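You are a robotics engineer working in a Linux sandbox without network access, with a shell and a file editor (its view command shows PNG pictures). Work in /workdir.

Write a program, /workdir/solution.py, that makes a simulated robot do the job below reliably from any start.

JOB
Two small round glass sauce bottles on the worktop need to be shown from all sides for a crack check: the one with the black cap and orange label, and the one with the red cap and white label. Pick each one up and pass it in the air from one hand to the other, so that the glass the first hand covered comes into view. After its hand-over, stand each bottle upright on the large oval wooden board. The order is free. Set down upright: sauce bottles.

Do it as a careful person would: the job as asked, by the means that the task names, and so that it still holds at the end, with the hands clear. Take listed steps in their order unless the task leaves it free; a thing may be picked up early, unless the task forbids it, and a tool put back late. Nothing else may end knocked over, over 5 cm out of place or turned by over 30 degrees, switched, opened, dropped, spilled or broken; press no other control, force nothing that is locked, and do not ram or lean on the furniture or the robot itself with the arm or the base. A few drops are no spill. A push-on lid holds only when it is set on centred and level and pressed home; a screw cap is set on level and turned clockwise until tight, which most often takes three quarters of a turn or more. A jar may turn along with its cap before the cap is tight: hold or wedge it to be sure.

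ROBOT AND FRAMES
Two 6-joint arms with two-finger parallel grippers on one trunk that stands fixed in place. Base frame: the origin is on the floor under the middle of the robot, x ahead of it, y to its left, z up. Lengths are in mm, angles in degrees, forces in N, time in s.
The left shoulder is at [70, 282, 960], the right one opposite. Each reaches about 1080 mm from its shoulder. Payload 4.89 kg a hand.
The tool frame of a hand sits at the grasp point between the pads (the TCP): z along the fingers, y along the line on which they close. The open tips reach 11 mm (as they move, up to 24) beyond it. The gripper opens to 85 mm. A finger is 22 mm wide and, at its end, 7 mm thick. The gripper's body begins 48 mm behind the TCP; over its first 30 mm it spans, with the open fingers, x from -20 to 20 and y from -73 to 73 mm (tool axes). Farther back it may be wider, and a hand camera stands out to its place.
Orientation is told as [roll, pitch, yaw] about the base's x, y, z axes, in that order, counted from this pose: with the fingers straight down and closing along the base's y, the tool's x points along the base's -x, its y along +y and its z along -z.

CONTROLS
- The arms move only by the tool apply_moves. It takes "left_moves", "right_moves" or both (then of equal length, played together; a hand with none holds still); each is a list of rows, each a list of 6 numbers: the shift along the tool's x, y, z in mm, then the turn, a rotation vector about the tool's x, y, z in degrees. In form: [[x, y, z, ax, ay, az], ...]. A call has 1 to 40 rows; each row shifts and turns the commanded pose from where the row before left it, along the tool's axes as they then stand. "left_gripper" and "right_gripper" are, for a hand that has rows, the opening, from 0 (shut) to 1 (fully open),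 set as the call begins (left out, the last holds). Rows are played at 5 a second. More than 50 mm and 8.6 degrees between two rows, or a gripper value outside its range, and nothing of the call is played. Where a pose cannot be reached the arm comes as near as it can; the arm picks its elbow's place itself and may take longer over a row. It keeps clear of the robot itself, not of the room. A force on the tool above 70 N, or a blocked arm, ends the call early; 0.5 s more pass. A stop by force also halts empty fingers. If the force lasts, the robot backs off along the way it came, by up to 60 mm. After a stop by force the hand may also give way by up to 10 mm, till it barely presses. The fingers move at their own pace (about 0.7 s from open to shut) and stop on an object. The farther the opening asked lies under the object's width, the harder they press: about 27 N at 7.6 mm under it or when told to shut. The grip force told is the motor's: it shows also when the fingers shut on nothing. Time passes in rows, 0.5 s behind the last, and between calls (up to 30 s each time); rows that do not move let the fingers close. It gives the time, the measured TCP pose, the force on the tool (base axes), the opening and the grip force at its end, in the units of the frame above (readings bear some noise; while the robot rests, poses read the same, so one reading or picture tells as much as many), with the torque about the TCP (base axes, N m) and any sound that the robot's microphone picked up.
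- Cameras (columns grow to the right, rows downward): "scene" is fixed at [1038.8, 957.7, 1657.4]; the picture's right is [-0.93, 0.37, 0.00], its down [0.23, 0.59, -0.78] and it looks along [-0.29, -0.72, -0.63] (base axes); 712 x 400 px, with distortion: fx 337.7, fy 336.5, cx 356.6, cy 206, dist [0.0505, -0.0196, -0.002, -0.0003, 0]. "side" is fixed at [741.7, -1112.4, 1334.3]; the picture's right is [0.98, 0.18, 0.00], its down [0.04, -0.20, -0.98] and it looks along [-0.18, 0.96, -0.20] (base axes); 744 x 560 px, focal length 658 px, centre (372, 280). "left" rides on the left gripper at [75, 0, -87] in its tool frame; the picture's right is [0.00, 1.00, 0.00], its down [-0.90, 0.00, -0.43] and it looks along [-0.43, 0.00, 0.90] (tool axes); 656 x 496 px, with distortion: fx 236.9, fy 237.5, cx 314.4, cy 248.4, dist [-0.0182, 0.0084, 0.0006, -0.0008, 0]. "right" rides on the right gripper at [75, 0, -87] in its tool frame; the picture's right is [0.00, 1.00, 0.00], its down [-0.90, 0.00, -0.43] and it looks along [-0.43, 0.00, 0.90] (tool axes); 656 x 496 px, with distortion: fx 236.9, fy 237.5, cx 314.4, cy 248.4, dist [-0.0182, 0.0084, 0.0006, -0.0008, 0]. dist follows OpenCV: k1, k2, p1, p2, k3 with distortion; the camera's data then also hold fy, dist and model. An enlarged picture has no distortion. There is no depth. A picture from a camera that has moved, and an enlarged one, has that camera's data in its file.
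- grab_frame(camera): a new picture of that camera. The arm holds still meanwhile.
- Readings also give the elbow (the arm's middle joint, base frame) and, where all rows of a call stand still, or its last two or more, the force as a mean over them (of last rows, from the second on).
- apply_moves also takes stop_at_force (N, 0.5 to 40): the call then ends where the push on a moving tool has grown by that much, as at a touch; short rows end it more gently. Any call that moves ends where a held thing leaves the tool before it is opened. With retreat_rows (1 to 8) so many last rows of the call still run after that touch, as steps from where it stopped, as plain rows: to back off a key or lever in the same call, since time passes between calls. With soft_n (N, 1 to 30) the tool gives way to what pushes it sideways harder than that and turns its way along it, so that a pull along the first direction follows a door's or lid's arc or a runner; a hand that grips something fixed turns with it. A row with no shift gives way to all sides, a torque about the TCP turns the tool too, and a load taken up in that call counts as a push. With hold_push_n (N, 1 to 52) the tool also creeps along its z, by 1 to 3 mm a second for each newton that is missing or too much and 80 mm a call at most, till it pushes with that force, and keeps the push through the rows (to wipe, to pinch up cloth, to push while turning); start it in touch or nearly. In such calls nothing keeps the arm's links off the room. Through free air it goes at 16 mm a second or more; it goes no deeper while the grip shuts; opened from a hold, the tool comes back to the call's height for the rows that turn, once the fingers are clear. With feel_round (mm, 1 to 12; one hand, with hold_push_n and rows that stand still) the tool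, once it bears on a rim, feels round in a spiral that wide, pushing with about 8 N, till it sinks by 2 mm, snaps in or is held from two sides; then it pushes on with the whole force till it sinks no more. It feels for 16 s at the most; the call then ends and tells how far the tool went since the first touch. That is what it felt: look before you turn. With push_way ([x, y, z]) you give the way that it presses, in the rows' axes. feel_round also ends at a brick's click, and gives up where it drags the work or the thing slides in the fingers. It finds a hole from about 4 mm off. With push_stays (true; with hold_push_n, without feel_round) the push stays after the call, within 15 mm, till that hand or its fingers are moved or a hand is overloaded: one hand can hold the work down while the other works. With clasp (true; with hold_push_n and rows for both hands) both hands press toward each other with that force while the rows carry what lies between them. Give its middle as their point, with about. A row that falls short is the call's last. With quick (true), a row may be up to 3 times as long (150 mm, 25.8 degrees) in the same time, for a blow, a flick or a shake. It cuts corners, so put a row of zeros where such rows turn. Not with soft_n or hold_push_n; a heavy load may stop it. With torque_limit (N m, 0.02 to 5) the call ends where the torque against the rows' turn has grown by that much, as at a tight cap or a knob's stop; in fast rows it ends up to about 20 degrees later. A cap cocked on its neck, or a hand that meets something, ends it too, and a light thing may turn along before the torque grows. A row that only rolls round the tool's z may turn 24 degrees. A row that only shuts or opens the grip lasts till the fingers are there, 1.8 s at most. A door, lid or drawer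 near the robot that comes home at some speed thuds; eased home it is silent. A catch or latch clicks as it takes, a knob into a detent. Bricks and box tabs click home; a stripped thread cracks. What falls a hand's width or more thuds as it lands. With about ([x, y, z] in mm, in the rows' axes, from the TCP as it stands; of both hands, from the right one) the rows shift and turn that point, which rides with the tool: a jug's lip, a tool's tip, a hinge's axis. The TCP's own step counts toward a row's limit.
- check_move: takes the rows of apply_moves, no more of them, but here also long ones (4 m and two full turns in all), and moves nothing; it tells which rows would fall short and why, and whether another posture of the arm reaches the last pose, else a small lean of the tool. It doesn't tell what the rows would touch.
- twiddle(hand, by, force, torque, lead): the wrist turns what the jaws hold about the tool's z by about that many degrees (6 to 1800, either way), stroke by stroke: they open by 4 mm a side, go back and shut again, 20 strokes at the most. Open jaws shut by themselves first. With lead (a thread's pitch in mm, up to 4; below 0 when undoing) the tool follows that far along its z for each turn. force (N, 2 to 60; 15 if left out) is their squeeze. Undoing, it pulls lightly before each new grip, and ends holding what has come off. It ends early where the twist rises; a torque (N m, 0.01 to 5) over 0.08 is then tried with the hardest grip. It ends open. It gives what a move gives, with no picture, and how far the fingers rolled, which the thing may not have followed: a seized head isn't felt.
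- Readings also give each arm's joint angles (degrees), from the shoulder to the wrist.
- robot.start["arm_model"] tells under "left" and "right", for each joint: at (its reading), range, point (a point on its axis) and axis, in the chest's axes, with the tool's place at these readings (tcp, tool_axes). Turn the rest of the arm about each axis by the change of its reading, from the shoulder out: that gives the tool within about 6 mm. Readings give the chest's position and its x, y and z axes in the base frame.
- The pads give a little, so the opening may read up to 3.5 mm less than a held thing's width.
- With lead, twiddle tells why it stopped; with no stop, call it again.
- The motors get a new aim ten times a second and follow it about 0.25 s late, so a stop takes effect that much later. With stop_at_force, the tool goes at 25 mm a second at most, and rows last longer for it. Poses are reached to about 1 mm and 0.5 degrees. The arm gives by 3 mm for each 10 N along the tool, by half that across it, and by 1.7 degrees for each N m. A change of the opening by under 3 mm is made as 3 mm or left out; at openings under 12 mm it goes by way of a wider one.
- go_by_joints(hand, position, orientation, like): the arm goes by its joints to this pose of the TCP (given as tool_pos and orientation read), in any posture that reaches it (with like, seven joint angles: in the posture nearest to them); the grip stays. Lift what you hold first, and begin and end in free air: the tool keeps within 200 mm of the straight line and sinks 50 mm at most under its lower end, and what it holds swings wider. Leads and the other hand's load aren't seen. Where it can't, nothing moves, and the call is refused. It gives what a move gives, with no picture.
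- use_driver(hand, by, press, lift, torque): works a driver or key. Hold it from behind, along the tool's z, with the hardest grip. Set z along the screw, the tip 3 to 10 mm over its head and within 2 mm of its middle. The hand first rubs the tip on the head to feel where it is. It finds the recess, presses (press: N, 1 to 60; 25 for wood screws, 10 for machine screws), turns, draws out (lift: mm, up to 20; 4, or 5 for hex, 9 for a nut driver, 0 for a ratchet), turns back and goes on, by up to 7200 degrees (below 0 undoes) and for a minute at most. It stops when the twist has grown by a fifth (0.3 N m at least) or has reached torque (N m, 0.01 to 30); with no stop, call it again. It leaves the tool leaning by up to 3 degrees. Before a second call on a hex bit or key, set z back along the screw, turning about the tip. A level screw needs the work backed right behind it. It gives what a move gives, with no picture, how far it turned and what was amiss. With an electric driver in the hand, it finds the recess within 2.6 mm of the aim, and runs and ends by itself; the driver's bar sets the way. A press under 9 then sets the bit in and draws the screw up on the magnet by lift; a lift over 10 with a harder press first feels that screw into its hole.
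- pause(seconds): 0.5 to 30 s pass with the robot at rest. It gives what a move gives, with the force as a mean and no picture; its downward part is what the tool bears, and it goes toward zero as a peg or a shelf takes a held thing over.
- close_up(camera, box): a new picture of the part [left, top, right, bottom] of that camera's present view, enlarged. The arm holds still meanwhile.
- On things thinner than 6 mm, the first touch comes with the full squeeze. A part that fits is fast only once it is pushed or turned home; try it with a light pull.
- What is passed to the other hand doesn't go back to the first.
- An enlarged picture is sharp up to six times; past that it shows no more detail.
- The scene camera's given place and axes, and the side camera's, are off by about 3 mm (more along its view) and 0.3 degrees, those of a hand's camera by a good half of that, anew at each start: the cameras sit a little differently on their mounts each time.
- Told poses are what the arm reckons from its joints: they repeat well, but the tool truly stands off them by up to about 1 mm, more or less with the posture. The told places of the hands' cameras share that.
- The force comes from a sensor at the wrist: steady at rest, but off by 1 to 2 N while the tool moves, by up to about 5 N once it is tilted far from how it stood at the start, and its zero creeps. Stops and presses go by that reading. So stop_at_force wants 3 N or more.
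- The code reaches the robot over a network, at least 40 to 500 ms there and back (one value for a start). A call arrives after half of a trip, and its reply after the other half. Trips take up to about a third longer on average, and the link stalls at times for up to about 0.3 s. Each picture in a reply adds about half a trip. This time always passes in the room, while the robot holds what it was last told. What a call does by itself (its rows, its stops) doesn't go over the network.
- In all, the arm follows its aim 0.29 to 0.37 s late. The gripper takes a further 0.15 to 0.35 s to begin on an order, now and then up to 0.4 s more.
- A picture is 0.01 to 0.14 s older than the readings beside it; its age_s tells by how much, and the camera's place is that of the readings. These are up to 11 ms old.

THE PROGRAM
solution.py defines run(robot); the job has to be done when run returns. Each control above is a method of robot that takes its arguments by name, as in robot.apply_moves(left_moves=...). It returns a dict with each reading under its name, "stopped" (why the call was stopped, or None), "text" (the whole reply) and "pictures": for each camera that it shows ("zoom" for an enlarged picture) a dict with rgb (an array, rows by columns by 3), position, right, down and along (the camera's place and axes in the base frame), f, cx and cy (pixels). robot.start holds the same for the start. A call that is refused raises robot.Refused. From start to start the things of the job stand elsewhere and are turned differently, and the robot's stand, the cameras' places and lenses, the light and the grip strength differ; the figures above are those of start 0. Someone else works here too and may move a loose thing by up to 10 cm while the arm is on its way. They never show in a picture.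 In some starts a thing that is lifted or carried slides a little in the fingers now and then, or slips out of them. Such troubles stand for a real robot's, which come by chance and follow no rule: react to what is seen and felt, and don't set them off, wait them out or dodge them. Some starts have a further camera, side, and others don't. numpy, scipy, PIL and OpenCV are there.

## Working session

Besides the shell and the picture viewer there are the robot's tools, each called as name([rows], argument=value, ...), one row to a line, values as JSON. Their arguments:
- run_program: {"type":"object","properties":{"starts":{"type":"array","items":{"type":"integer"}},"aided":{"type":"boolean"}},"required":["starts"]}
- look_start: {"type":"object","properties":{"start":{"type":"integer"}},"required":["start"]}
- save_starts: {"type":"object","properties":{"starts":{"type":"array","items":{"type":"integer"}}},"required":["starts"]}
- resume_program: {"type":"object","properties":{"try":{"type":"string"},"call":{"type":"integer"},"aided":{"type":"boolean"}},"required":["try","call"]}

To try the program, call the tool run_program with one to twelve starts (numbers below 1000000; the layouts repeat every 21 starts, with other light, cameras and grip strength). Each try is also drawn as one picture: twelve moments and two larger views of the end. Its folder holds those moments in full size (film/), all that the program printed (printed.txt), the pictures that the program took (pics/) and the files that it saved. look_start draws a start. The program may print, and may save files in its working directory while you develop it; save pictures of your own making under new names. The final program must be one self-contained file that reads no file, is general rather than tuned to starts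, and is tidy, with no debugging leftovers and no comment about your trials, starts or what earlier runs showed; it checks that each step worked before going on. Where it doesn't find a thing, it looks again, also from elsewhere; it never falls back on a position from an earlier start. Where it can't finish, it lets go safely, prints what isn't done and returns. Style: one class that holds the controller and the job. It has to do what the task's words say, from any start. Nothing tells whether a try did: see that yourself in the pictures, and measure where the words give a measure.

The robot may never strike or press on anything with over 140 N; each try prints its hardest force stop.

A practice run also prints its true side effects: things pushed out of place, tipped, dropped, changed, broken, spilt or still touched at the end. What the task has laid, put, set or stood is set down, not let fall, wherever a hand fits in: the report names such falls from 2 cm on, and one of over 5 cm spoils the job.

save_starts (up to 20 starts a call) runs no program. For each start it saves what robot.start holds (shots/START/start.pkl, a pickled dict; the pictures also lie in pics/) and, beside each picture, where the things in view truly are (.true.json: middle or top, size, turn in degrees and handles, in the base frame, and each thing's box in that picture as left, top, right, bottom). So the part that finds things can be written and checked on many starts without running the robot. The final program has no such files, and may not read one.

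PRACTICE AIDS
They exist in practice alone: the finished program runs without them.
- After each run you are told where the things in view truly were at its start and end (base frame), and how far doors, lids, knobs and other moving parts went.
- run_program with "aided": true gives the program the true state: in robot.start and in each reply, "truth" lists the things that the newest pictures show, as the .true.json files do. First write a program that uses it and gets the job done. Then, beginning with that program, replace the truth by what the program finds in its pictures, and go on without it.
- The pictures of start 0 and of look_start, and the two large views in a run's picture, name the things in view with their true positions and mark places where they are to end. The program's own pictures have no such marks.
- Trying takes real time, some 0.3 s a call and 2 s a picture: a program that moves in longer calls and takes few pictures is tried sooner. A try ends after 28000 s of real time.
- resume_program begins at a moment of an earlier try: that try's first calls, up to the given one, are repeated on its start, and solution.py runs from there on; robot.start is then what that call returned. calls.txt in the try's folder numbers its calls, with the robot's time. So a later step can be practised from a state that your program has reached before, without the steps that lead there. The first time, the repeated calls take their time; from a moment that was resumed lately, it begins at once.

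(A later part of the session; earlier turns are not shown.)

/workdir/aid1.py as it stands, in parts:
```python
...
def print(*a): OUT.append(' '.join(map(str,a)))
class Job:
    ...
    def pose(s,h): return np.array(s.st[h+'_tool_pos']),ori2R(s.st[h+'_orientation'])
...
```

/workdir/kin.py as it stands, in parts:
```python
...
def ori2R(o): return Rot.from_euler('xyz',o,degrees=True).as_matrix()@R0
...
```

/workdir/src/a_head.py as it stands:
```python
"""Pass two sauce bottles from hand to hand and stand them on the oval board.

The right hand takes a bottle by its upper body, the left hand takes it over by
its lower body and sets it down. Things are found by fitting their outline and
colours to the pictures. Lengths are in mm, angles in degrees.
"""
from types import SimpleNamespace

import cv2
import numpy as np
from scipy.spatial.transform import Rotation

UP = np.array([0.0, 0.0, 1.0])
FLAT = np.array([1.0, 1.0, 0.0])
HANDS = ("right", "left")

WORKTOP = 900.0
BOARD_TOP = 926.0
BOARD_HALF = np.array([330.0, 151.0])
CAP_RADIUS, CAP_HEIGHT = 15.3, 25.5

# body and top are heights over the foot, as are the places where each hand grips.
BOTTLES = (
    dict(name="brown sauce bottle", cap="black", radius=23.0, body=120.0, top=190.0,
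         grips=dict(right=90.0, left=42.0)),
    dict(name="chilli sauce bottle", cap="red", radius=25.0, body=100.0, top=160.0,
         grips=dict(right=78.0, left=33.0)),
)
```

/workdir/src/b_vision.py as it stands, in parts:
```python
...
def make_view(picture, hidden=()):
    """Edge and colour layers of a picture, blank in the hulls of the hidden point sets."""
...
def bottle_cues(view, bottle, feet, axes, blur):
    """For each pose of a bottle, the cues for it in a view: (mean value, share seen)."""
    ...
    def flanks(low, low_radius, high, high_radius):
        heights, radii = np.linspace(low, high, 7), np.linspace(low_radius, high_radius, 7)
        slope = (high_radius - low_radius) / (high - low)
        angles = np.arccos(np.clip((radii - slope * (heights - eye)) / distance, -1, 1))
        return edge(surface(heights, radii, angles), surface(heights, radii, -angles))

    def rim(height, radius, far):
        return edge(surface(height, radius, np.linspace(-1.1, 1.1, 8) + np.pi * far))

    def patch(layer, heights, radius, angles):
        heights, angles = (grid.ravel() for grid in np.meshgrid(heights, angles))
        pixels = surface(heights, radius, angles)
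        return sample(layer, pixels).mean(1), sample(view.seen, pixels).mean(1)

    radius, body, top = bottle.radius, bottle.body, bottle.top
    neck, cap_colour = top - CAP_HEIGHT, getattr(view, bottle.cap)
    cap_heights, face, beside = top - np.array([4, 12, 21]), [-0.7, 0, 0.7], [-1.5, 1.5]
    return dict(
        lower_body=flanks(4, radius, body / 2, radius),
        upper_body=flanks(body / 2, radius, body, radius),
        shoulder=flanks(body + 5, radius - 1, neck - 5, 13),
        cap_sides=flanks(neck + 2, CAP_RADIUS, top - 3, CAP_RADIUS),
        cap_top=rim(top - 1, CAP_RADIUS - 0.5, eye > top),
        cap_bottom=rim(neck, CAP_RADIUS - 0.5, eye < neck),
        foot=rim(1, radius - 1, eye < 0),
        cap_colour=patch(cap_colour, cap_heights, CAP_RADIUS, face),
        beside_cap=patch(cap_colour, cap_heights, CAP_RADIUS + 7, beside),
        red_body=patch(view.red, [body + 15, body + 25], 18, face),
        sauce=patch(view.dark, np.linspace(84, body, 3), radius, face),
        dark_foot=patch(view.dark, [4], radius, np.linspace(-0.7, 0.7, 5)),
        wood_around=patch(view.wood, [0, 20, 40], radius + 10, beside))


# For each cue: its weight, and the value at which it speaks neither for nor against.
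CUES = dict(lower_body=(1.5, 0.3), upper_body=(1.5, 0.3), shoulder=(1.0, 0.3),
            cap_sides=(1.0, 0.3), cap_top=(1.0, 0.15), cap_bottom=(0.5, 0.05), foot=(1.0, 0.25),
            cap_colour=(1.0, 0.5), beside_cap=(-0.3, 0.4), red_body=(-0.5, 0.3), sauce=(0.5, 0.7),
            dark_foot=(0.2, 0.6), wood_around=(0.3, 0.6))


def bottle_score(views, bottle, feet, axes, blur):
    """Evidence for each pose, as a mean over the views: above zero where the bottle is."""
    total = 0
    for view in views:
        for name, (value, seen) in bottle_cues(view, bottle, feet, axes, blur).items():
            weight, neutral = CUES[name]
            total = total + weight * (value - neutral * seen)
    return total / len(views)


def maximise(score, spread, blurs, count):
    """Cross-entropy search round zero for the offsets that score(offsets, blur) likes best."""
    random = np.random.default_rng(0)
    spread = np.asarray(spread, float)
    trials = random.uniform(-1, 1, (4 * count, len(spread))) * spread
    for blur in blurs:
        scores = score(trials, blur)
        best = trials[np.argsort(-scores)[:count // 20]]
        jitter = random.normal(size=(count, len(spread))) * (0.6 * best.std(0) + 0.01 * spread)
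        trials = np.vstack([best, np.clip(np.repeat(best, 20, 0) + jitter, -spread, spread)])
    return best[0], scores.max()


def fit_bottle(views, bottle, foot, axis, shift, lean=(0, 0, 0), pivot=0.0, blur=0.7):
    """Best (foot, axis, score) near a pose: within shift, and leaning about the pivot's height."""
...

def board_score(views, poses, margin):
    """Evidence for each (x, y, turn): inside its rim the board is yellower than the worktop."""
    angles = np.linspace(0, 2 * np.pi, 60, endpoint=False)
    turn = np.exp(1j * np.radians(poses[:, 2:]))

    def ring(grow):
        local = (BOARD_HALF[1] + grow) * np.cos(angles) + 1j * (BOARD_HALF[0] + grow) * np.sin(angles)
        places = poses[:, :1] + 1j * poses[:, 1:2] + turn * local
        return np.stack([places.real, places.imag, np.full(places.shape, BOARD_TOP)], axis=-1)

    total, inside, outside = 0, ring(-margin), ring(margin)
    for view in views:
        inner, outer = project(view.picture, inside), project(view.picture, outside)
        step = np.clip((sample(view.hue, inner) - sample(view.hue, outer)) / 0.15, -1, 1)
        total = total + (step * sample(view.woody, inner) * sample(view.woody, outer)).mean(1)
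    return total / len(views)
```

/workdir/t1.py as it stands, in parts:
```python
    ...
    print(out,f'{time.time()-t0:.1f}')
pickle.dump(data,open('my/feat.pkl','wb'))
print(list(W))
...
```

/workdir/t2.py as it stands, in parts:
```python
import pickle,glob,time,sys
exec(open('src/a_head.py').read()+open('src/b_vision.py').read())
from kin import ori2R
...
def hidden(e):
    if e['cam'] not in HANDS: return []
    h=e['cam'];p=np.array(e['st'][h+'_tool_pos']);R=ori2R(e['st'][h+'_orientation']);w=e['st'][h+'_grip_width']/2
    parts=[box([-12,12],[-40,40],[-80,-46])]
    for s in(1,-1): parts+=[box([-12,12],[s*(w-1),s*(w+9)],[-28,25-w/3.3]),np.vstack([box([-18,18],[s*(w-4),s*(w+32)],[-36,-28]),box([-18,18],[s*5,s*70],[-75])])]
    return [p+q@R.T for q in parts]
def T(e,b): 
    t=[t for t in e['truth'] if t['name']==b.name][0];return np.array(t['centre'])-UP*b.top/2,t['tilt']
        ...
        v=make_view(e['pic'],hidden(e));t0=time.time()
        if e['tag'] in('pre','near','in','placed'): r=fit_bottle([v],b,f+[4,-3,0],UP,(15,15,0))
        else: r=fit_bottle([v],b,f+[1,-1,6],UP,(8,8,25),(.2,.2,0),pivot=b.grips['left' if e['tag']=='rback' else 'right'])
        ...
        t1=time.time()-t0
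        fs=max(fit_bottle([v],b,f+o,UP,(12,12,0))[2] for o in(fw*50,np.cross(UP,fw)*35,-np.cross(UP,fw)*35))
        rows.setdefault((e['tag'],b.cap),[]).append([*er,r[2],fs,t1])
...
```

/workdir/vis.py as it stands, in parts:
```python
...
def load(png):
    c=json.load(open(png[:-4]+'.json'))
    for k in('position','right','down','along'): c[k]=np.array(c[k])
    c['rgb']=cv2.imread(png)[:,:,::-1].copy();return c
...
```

```bash
cd /workdir; python3 - <<'E'
s=open('src/a_head.py').read().replace("15.3, 25.5","14.9, 24.0");open('src/a_head.py','w').write(s)
s=open('src/b_vision.py').read()
s=s.replace("radius, body, top = bottle.radius, bottle.body, bottle.top","radius, body, top = bottle.radius - 1, bottle.body, bottle.top  # the sauce shows, not the glass")
s=s.replace("flanks(body + 5, radius - 1, neck - 5, 13)","flanks(body + 5, radius - 0.7, neck - 6, 12.7)").replace("rim(top - 1, CAP_RADIUS - 0.5, eye > top)","rim(top, CAP_RADIUS - 0.3, eye > top)").replace("rim(neck, CAP_RADIUS - 0.5, eye < neck)","rim(neck, CAP_RADIUS, eye < neck)").replace("rim(1, radius - 1, eye < 0)","rim(2, radius - 0.5, eye < 0)")
open('src/b_vision.py','w').write(s)
s=open('t2.py').read().replace("UP,(15,15,0))","UP,(15,15,5))").replace("(12,12,0))","(12,12,5))");open('t2.py','w').write(s)
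E
cat > t5.py <<'E'
from t2 import *
X,Y=np.meshgrid(np.arange(650,1130,4.),np.arange(-600,200,4.));G=np.c_[X.ravel(),Y.ravel(),np.full(X.size,900.)];A=np.tile(UP,(len(G),1))
def fe(V,b,F,blur):
    cs=[bottle_cues(v,b,F,np.tile(UP,(len(F),1)),blur) for v in V]
    return np.array([[sum(c[k][j] for c in cs)/len(V) for k in CUES] for j in(0,1)]).transpose(2,0,1)
D=[]
for d in sorted(glob.glob('runs/00[456]_*')):
    L=pickle.load(open(d+'/log.pkl','rb'))
    V=[make_view(e['pic'],hidden(e)) for e in L if e['tag'] in('lookAz','lookBz','lookCz')]
    for b in B:
        f=T(L[0],b)[0];S=bottle_score(V,b,G,A,2.);e=np.linalg.norm((G-f)[:,:2],axis=1)
        pos=fit_bottle(V,b,f,UP,(8,8,3),blur=2.)[0]
        neg=G[np.argsort(-np.where(e>20,S,-9))[:300]]
        D.append(('far',b.cap,fe(V,b,pos[None],2.),fe(V,b,neg,2.)))
    for e in L:
        if e['tag'] not in('pre','near','in','placed'): continue
        h=e['cam'];p=np.array(e['st'][h+'_tool_pos']);R=ori2R(e['st'][h+'_orientation'])
        reach={'pre':170,'near':70,'placed':110}.get(e['tag'],0)
        b=min(B,key=lambda b:np.linalg.norm((T(e,b)[0]-p-R[:,2]*reach)[:2]));f,tilt=T(e,b)
        if tilt>1: continue
        V=[make_view(e['pic'],hidden(e))];pos=fit_bottle(V,b,f,UP,(6,6,5))[0]
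        N=f+np.random.uniform(-1,1,(30000,3))*[120,120,5];N=N[(np.linalg.norm((N-f)[:,:2],axis=1)>25)&(np.linalg.norm((N-e['pic']['position'])[:,:2],axis=1)>50)]
        S=bottle_score(V,b,N,np.tile(UP,(len(N),1)),.7)
        D.append((e['tag'],b.cap,fe(V,b,pos[None],.7),fe(V,b,N[np.argsort(-S)[:300]],.7)))
pickle.dump(D,open('my/feat.pkl','wb'))
E
python3 t5.py; cat > t6.py <<'E'
from t2 import *
from scipy.optimize import minimize
D=pickle.load(open('my/feat.pkl','rb'));K=list(CUES);w0=np.array([CUES[k][0] for k in K]);m0=np.array([CUES[k][1] for k in K])
np.set_printoptions(precision=2,linewidth=200,suppress=True)
def rep(w,m):
    for g in('far','pre','near','in','placed'):
        for c in('black','red'):
            sc=lambda F:(F[:,0]-F[:,1]*m)@w
            P=np.array([sc(d[2])[0] for d in D if d[:2]==(g,c)]);N=np.array([sc(d[3]).max() for d in D if d[:2]==(g,c)])
            print(g,c,'pos',np.percentile(P,[0,10,50]),'neg',np.percentile(N,[100,90,50]),'min gap %.2f'%(P-N).min())
rep(w0,m0)
def loss(w):
    l=0
    for d in D:
        p=((d[2][:,0]-d[2][:,1]*m0)@w)[0];n=(d[3][:,0]-d[3][:,1]*m0)@w
        l+=(3 if d[0]=='far' else 1)*np.log1p(np.exp(4*(n-p+.5)).sum()/10)
    return l/len(D)+0.01*((w-w0)**2).sum()+0.5*(np.abs(w).sum()-np.abs(w0).sum())**2
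r=minimize(loss,w0,method='Powell',options=dict(maxiter=8));print(dict(zip(K,r.x.round(2).tolist())));rep(r.x,m0)
for i,k in enumerate(K): print(k,np.array([np.mean([d[j][:20,0,i].mean() for d in D if d[:2]==(g,c)]) for g in('far','pre','near') for c in('black','red') for j in(2,3)]))
E
python3 t6.py
```

```text
far black pos [1.53 2.24 2.85] neg [0.99 0.95 0.61] min gap 0.58
far red pos [2.13 2.39 3.12] neg [1.05 0.95 0.62] min gap 1.51
pre black pos [1.56 1.76 2.25] neg [2.1  2.03 1.54] min gap 0.40
pre red pos [2.48 2.64 2.95] neg [1.98 1.89 1.51] min gap 0.78
near black pos [1.99 2.29 2.6 ] neg [2.13 2.   1.52] min gap 0.29
near red pos [2.19 2.54 2.81] neg [2.92 2.55 1.59] min gap -0.27
in black pos [2.04 2.29 2.83] neg [1.99 1.56 1.2 ] min gap 0.44
in red pos [1.99 2.1  2.55] neg [1.44 1.21 0.82] min gap 1.21
placed black pos [0.74 1.82 2.24] neg [1.75 1.6  1.01] min gap 0.19
placed red pos [2.27 2.35 2.69] neg [3.11 2.57 1.84] min gap -0.16
{'lower_body': 1.22, 'upper_body': 1.34, 'shoulder': 1.3, 'cap_sides': 1.25, 'cap_top': 1.21, 'cap_bottom': 0.43, 'foot': 1.12, 'cap_colour': 0.65, 'beside_cap': -0.0, 'red_body': -0.21, 'sauce': 0.62, 'dark_foot': 0.71, 'wood_around': 0.27}
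far black pos [1.51 2.13 2.81] neg [1.12 1.01 0.64] min gap 0.40
far red pos [1.95 2.28 3.03] neg [1.15 0.9  0.69] min gap 1.42
pre black pos [1.54 1.78 2.34] neg [1.99 1.81 1.2 ] min gap 0.60
pre red pos [2.22 2.47 2.8 ] neg [1.76 1.63 1.22] min gap 0.89
near black pos [2.03 2.15 2.55] neg [1.93 1.71 1.16] min gap 0.50
near red pos [2.14 2.29 2.71] neg [2.6  2.21 1.19] min gap 0.18
in black pos [1.88 2.11 2.62] neg [1.84 1.45 0.98] min gap 0.50
in red pos [1.79 1.88 2.34] neg [1.95 1.23 0.72] min gap 0.97
placed black pos [0.43 1.76 2.09] neg [1.51 1.18 0.69] min gap -0.28
placed red pos [2.15 2.19 2.55] neg [2.62 2.18 1.27] min gap 0.14
lower_body [0.6  0.19 0.56 0.1  0.55 0.38 0.47 0.33 0.5  0.41 0.54 0.38]
upper_body [0.66 0.29 0.53 0.09 0.49 0.48 0.43 0.31 0.53 0.4  0.49 0.32]
shoulder [0.49 0.33 0.43 0.08 0.44 0.36 0.49 0.26 0.46 0.36 0.48 0.36]
cap_sides [0.5  0.31 0.72 0.08 0.39 0.28 0.67 0.39 0.41 0.31 0.63 0.38]
cap_top [0.37 0.01 0.55 0.08 0.57 0.44 0.63 0.49 0.63 0.28 0.61 0.51]
cap_bottom [ 0.28 -0.19  0.55 -0.06  0.07  0.13  0.55  0.26  0.32  0.18  0.46  0.41]
foot [0.56 0.09 0.46 0.12 0.44 0.02 0.53 0.22 0.47 0.13 0.47 0.25]
cap_colour [0.83 0.47 0.96 0.   0.97 0.98 1.   0.96 0.98 0.99 1.   0.99]
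beside_cap [0.29 0.43 0.   0.   0.74 0.71 0.   0.08 0.45 0.54 0.   0.2 ]
red_body [0.   0.05 0.   0.   0.   0.01 0.   0.   0.   0.01 0.   0.02]
sauce [0.97 0.51 0.79 0.19 1.   0.95 0.71 0.5  0.96 0.79 0.51 0.26]
dark_foot [0.83 0.34 0.88 0.12 0.79 0.28 0.71 0.49 0.7  0.35 0.9  0.26]
wood_around [0.93 0.34 0.83 0.2  0.99 0.91 0.96 0.88 0.99 0.87 0.98 0.82]
```

```bash
cd /workdir; python3 - <<'E'
s=open('src/b_vision.py').read()
a=s.index("# For each cue");b=s.index("def maximise")
s=s[:a]+'''# For each cue: its weight, and the value at which it speaks neither for nor against.
CUES = dict(lower_body=(1.3, 0.3), upper_body=(1.4, 0.3), shoulder=(1.2, 0.3),
            cap_sides=(1.2, 0.3), cap_top=(1.2, 0.15), cap_bottom=(0.5, 0.05), foot=(1.1, 0.25),
            cap_colour=(0.9, 0.5), beside_cap=(-0.2, 0.4), red_body=(-0.5, 0.3), sauce=(0.5, 0.7),
            dark_foot=(0.5, 0.6), wood_around=(0.3, 0.6))


def bottle_score(views, bottle, feet, axes, blur):
    """Evidence for each pose, as a mean over the views that show it; 2 is a good match."""
    total = shown = 0
    for view in views:
        for name, (value, seen) in bottle_cues(view, bottle, feet, axes, blur).items():
            weight, neutral = CUES[name]
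            total = total + weight * (value - neutral * seen)
            shown = shown + seen / len(CUES)
    return total / np.maximum(shown, min(len(views), 2))


'''+s[b:]
s=s.replace('''def board_score(''','''def find_bottle(views, bottle, feet, axes, count=3):
    """The likeliest distinct poses among the given ones, refined, the best first."""
    parts = np.array_split(np.arange(len(feet)), len(feet) // 5000 + 1)
    scores = np.concatenate([bottle_score(views, bottle, feet[i], axes[i], 3) for i in parts])
    found = []
    for _ in range(count):
        best = np.argmax(scores)
        lean = (0, 0, 0) if axes[best, 2] else (0.15, 0.15, 0.05)
        found.append(fit_bottle(views, bottle, feet[best], axes[best], (10, 10, 4), lean,
                                bottle.top / 2, blur=0.7 if len(views) == 1 else 2))
        scores[np.linalg.norm(feet - feet[best], axis=1) < 20] = -np.inf
    return sorted(found, key=lambda pose: -pose[2])


def board_score(''')
s+='''
def find_board(views):
    """Best (x, y, turn) of the board, and its score."""
    grid = np.mgrid[600:960:16, -400:620:16, -30:31:10].reshape(3, -1).T.astype(float)
    rough = grid[np.argmax(np.concatenate([board_score(views, part, 22)
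                                           for part in np.array_split(grid, 4)]))]
    best, score = maximise(lambda offsets, margin: board_score(views, rough + offsets, margin),
                           (30, 30, 10), (20, 16, 12, 12, 12), 100)
    return rough + best, score

'''
open('src/b_vision.py','w').write(s)
E
cat > t7.py <<'E'
from t2 import *
np.set_printoptions(precision=2)
G=np.mgrid[600:1140:5,-650:600:5,900:901].reshape(3,-1).T.astype(float);A=np.tile(UP,(len(G),1))
for d in sorted(glob.glob('runs/00[456]_*')):
    L=pickle.load(open(d+'/log.pkl','rb'))
    V=[make_view(e['pic'],hidden(e)) for e in L if e['tag'] in('lookA','lookB','lookC','board')]
    t0=time.time();p,sc=find_board(V);tb=[t for t in L[0]['truth'] if t['name']=='olive wood board'][0]
    o=f"{d[9:]:8s} board {(p-[*tb['centre'][:2],(tb['yaw']+90)%180-90]).round().astype(int)} {sc:.2f} {time.time()-t0:.1f}s"
    for b in B:
        t0=time.time();f=T(L[0],b)[0];r=find_bottle(V,b,G,A,4)
        o+=f" | {b.cap} "+' '.join(('*%s'%(x[0]-f)[:2].round().astype(int) if np.linalg.norm(x[0]-f)<15 else '')+'%.2f'%x[2] for x in r)
    print(o,f'{time.time()-t0:.1f}s')
E
python3 t7.py
```

```text
start0   board [ -2 -10   0] 0.41 0.5s | black *[-2  2]2.07 0.64 0.51 0.09 | red *[-3  3]2.61 0.02 -0.09 -0.19 2.6s
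start1   board [  3 -10  -2] 0.38 0.3s | black *[0 2]2.30 0.43 0.32 -0.03 | red *[-3  1]2.42 0.07 0.01 -0.12 2.7s
start10  board [  1 -10   0] 0.46 0.4s | black *[2 1]1.78 1.27 0.06 -0.19 | red *[-3  0]2.03 0.19 -0.04 -0.08 2.6s
start11  board [ -1 -11   0] 0.48 0.3s | black *[0 0]1.52 0.91 -0.03 -0.24 | red *[0 0]2.45 -0.03 -0.03 -0.11 2.5s
start12  board [ 1 -8 -1] 0.34 0.4s | black *[-1  0]1.87 1.06 0.75 0.64 | red *[ 1 -1]2.04 0.18 0.13 0.03 2.7s
start2   board [ 2 -6 -2] 0.53 0.3s | black *[0 3]1.63 0.12 0.04 0.01 | red *[-4  3]2.20 0.24 0.03 -0.19 4.6s
start3   board [ 5 -7 -1] 0.36 0.3s | black *[0 1]2.00 0.09 -0.01 -0.08 | red *[-1  0]1.87 0.14 0.07 0.02 2.8s
start4   board [-1  3 -1] 0.38 0.4s | black *[-1  0]1.67 0.31 0.02 -0.33 | red *[-1 -2]2.60 0.08 -0.33 -0.33 2.9s
start5   board [ 4 -4 -3] 0.55 0.4s | black *[-2  3]2.40 0.83 0.75 0.39 | red *[ 1 -1]2.61 0.52 0.22 -0.24 2.7s
start6   board [-1 -8  0] 0.55 0.3s | black *[-1  0]0.74 0.38 0.04 -0.13 | red *[1 1]2.44 0.03 -0.21 -0.24 2.7s
start7   board [ 2 -6 -1] 0.47 0.3s | black *[2 2]1.55 0.63 0.42 -0.18 | red *[-2  2]2.30 -0.15 -0.18 -0.29 2.9s
start8   board [-1 -5 -1] 0.36 0.3s | black *[1 0]0.99 0.14 0.09 0.07 | red *[1 0]1.38 -0.05 -0.07 -0.24 2.6s
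start9   board [ 2 -6  0] 0.44 0.5s | black *[3 1]1.81 0.83 0.80 0.17 | red *[1 2]2.34 0.06 0.00 -0.08 2.6s
start13  board [ 6 -9 -2] 0.37 0.3s | black *[2 1]1.92 0.91 0.84 0.07 | red *[4 0]1.81 0.09 0.02 -0.10 2.5s
start14  board [-2 -8  0] 0.40 0.3s | black *[0 0]2.22 1.17 0.56 -0.19 | red *[-2  1]2.34 0.33 0.17 -0.17 2.5s
start15  board [ 6 -7 -2] 0.47 0.3s | black *[0 0]2.04 0.75 0.16 0.04 | red *[-3  2]2.58 0.23 -0.10 -0.33 2.5s
start16  board [ 4 -6 -1] 0.42 0.3s | black *[-3  1]1.78 1.11 0.75 -0.06 | red *[2 1]2.38 0.25 0.23 -0.22 2.5s
start17  board [ 2 -8 -1] 0.42 0.4s | black *[1 0]2.39 1.08 0.85 0.12 | red *[-2  0]2.16 0.21 -0.02 -0.09 2.5s
start18  board [  2 -11  -1] 0.48 0.3s | black *[-1  0]1.97 0.83 0.48 -0.03 | red *[-1  2]2.10 0.05 -0.01 -0.06 2.8s
start19  board [-1 -6 -1] 0.37 0.4s | black *[-1  1]2.21 0.45 0.26 0.22 | red *[-4  2]2.46 0.07 0.04 0.00 2.9s
start20  board [  1 -10  -1] 0.44 0.4s | black *[1 2]1.50 0.56 0.22 0.05 | red *[0 1]2.39 -0.05 -0.06 -0.14 2.6s
start21  board [ 3 -3  1] 0.38 0.4s | black *[2 2]2.10 0.98 0.13 0.06 | red *[3 4]2.44 0.17 0.02 0.00 2.5s
start22  board [ 3 -6 -2] 0.36 0.4s | black *[1 1]2.15 0.53 0.36 -0.04 | red *[-2  1]2.47 -0.01 -0.07 -0.08 3.1s
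start23  board [  0 -10  -1] 0.48 0.5s | black *[-2  0]1.63 *[-7  6]0.97 0.01 -0.02 | red *[-6  0]2.19 0.12 -0.09 -0.24 4.0s
start24  board [ 0  0 -1] 0.28 0.4s | black *[2 0]1.55 0.43 0.04 -0.18 | red *[1 0]1.31 0.07 0.03 -0.17 2.7s
```

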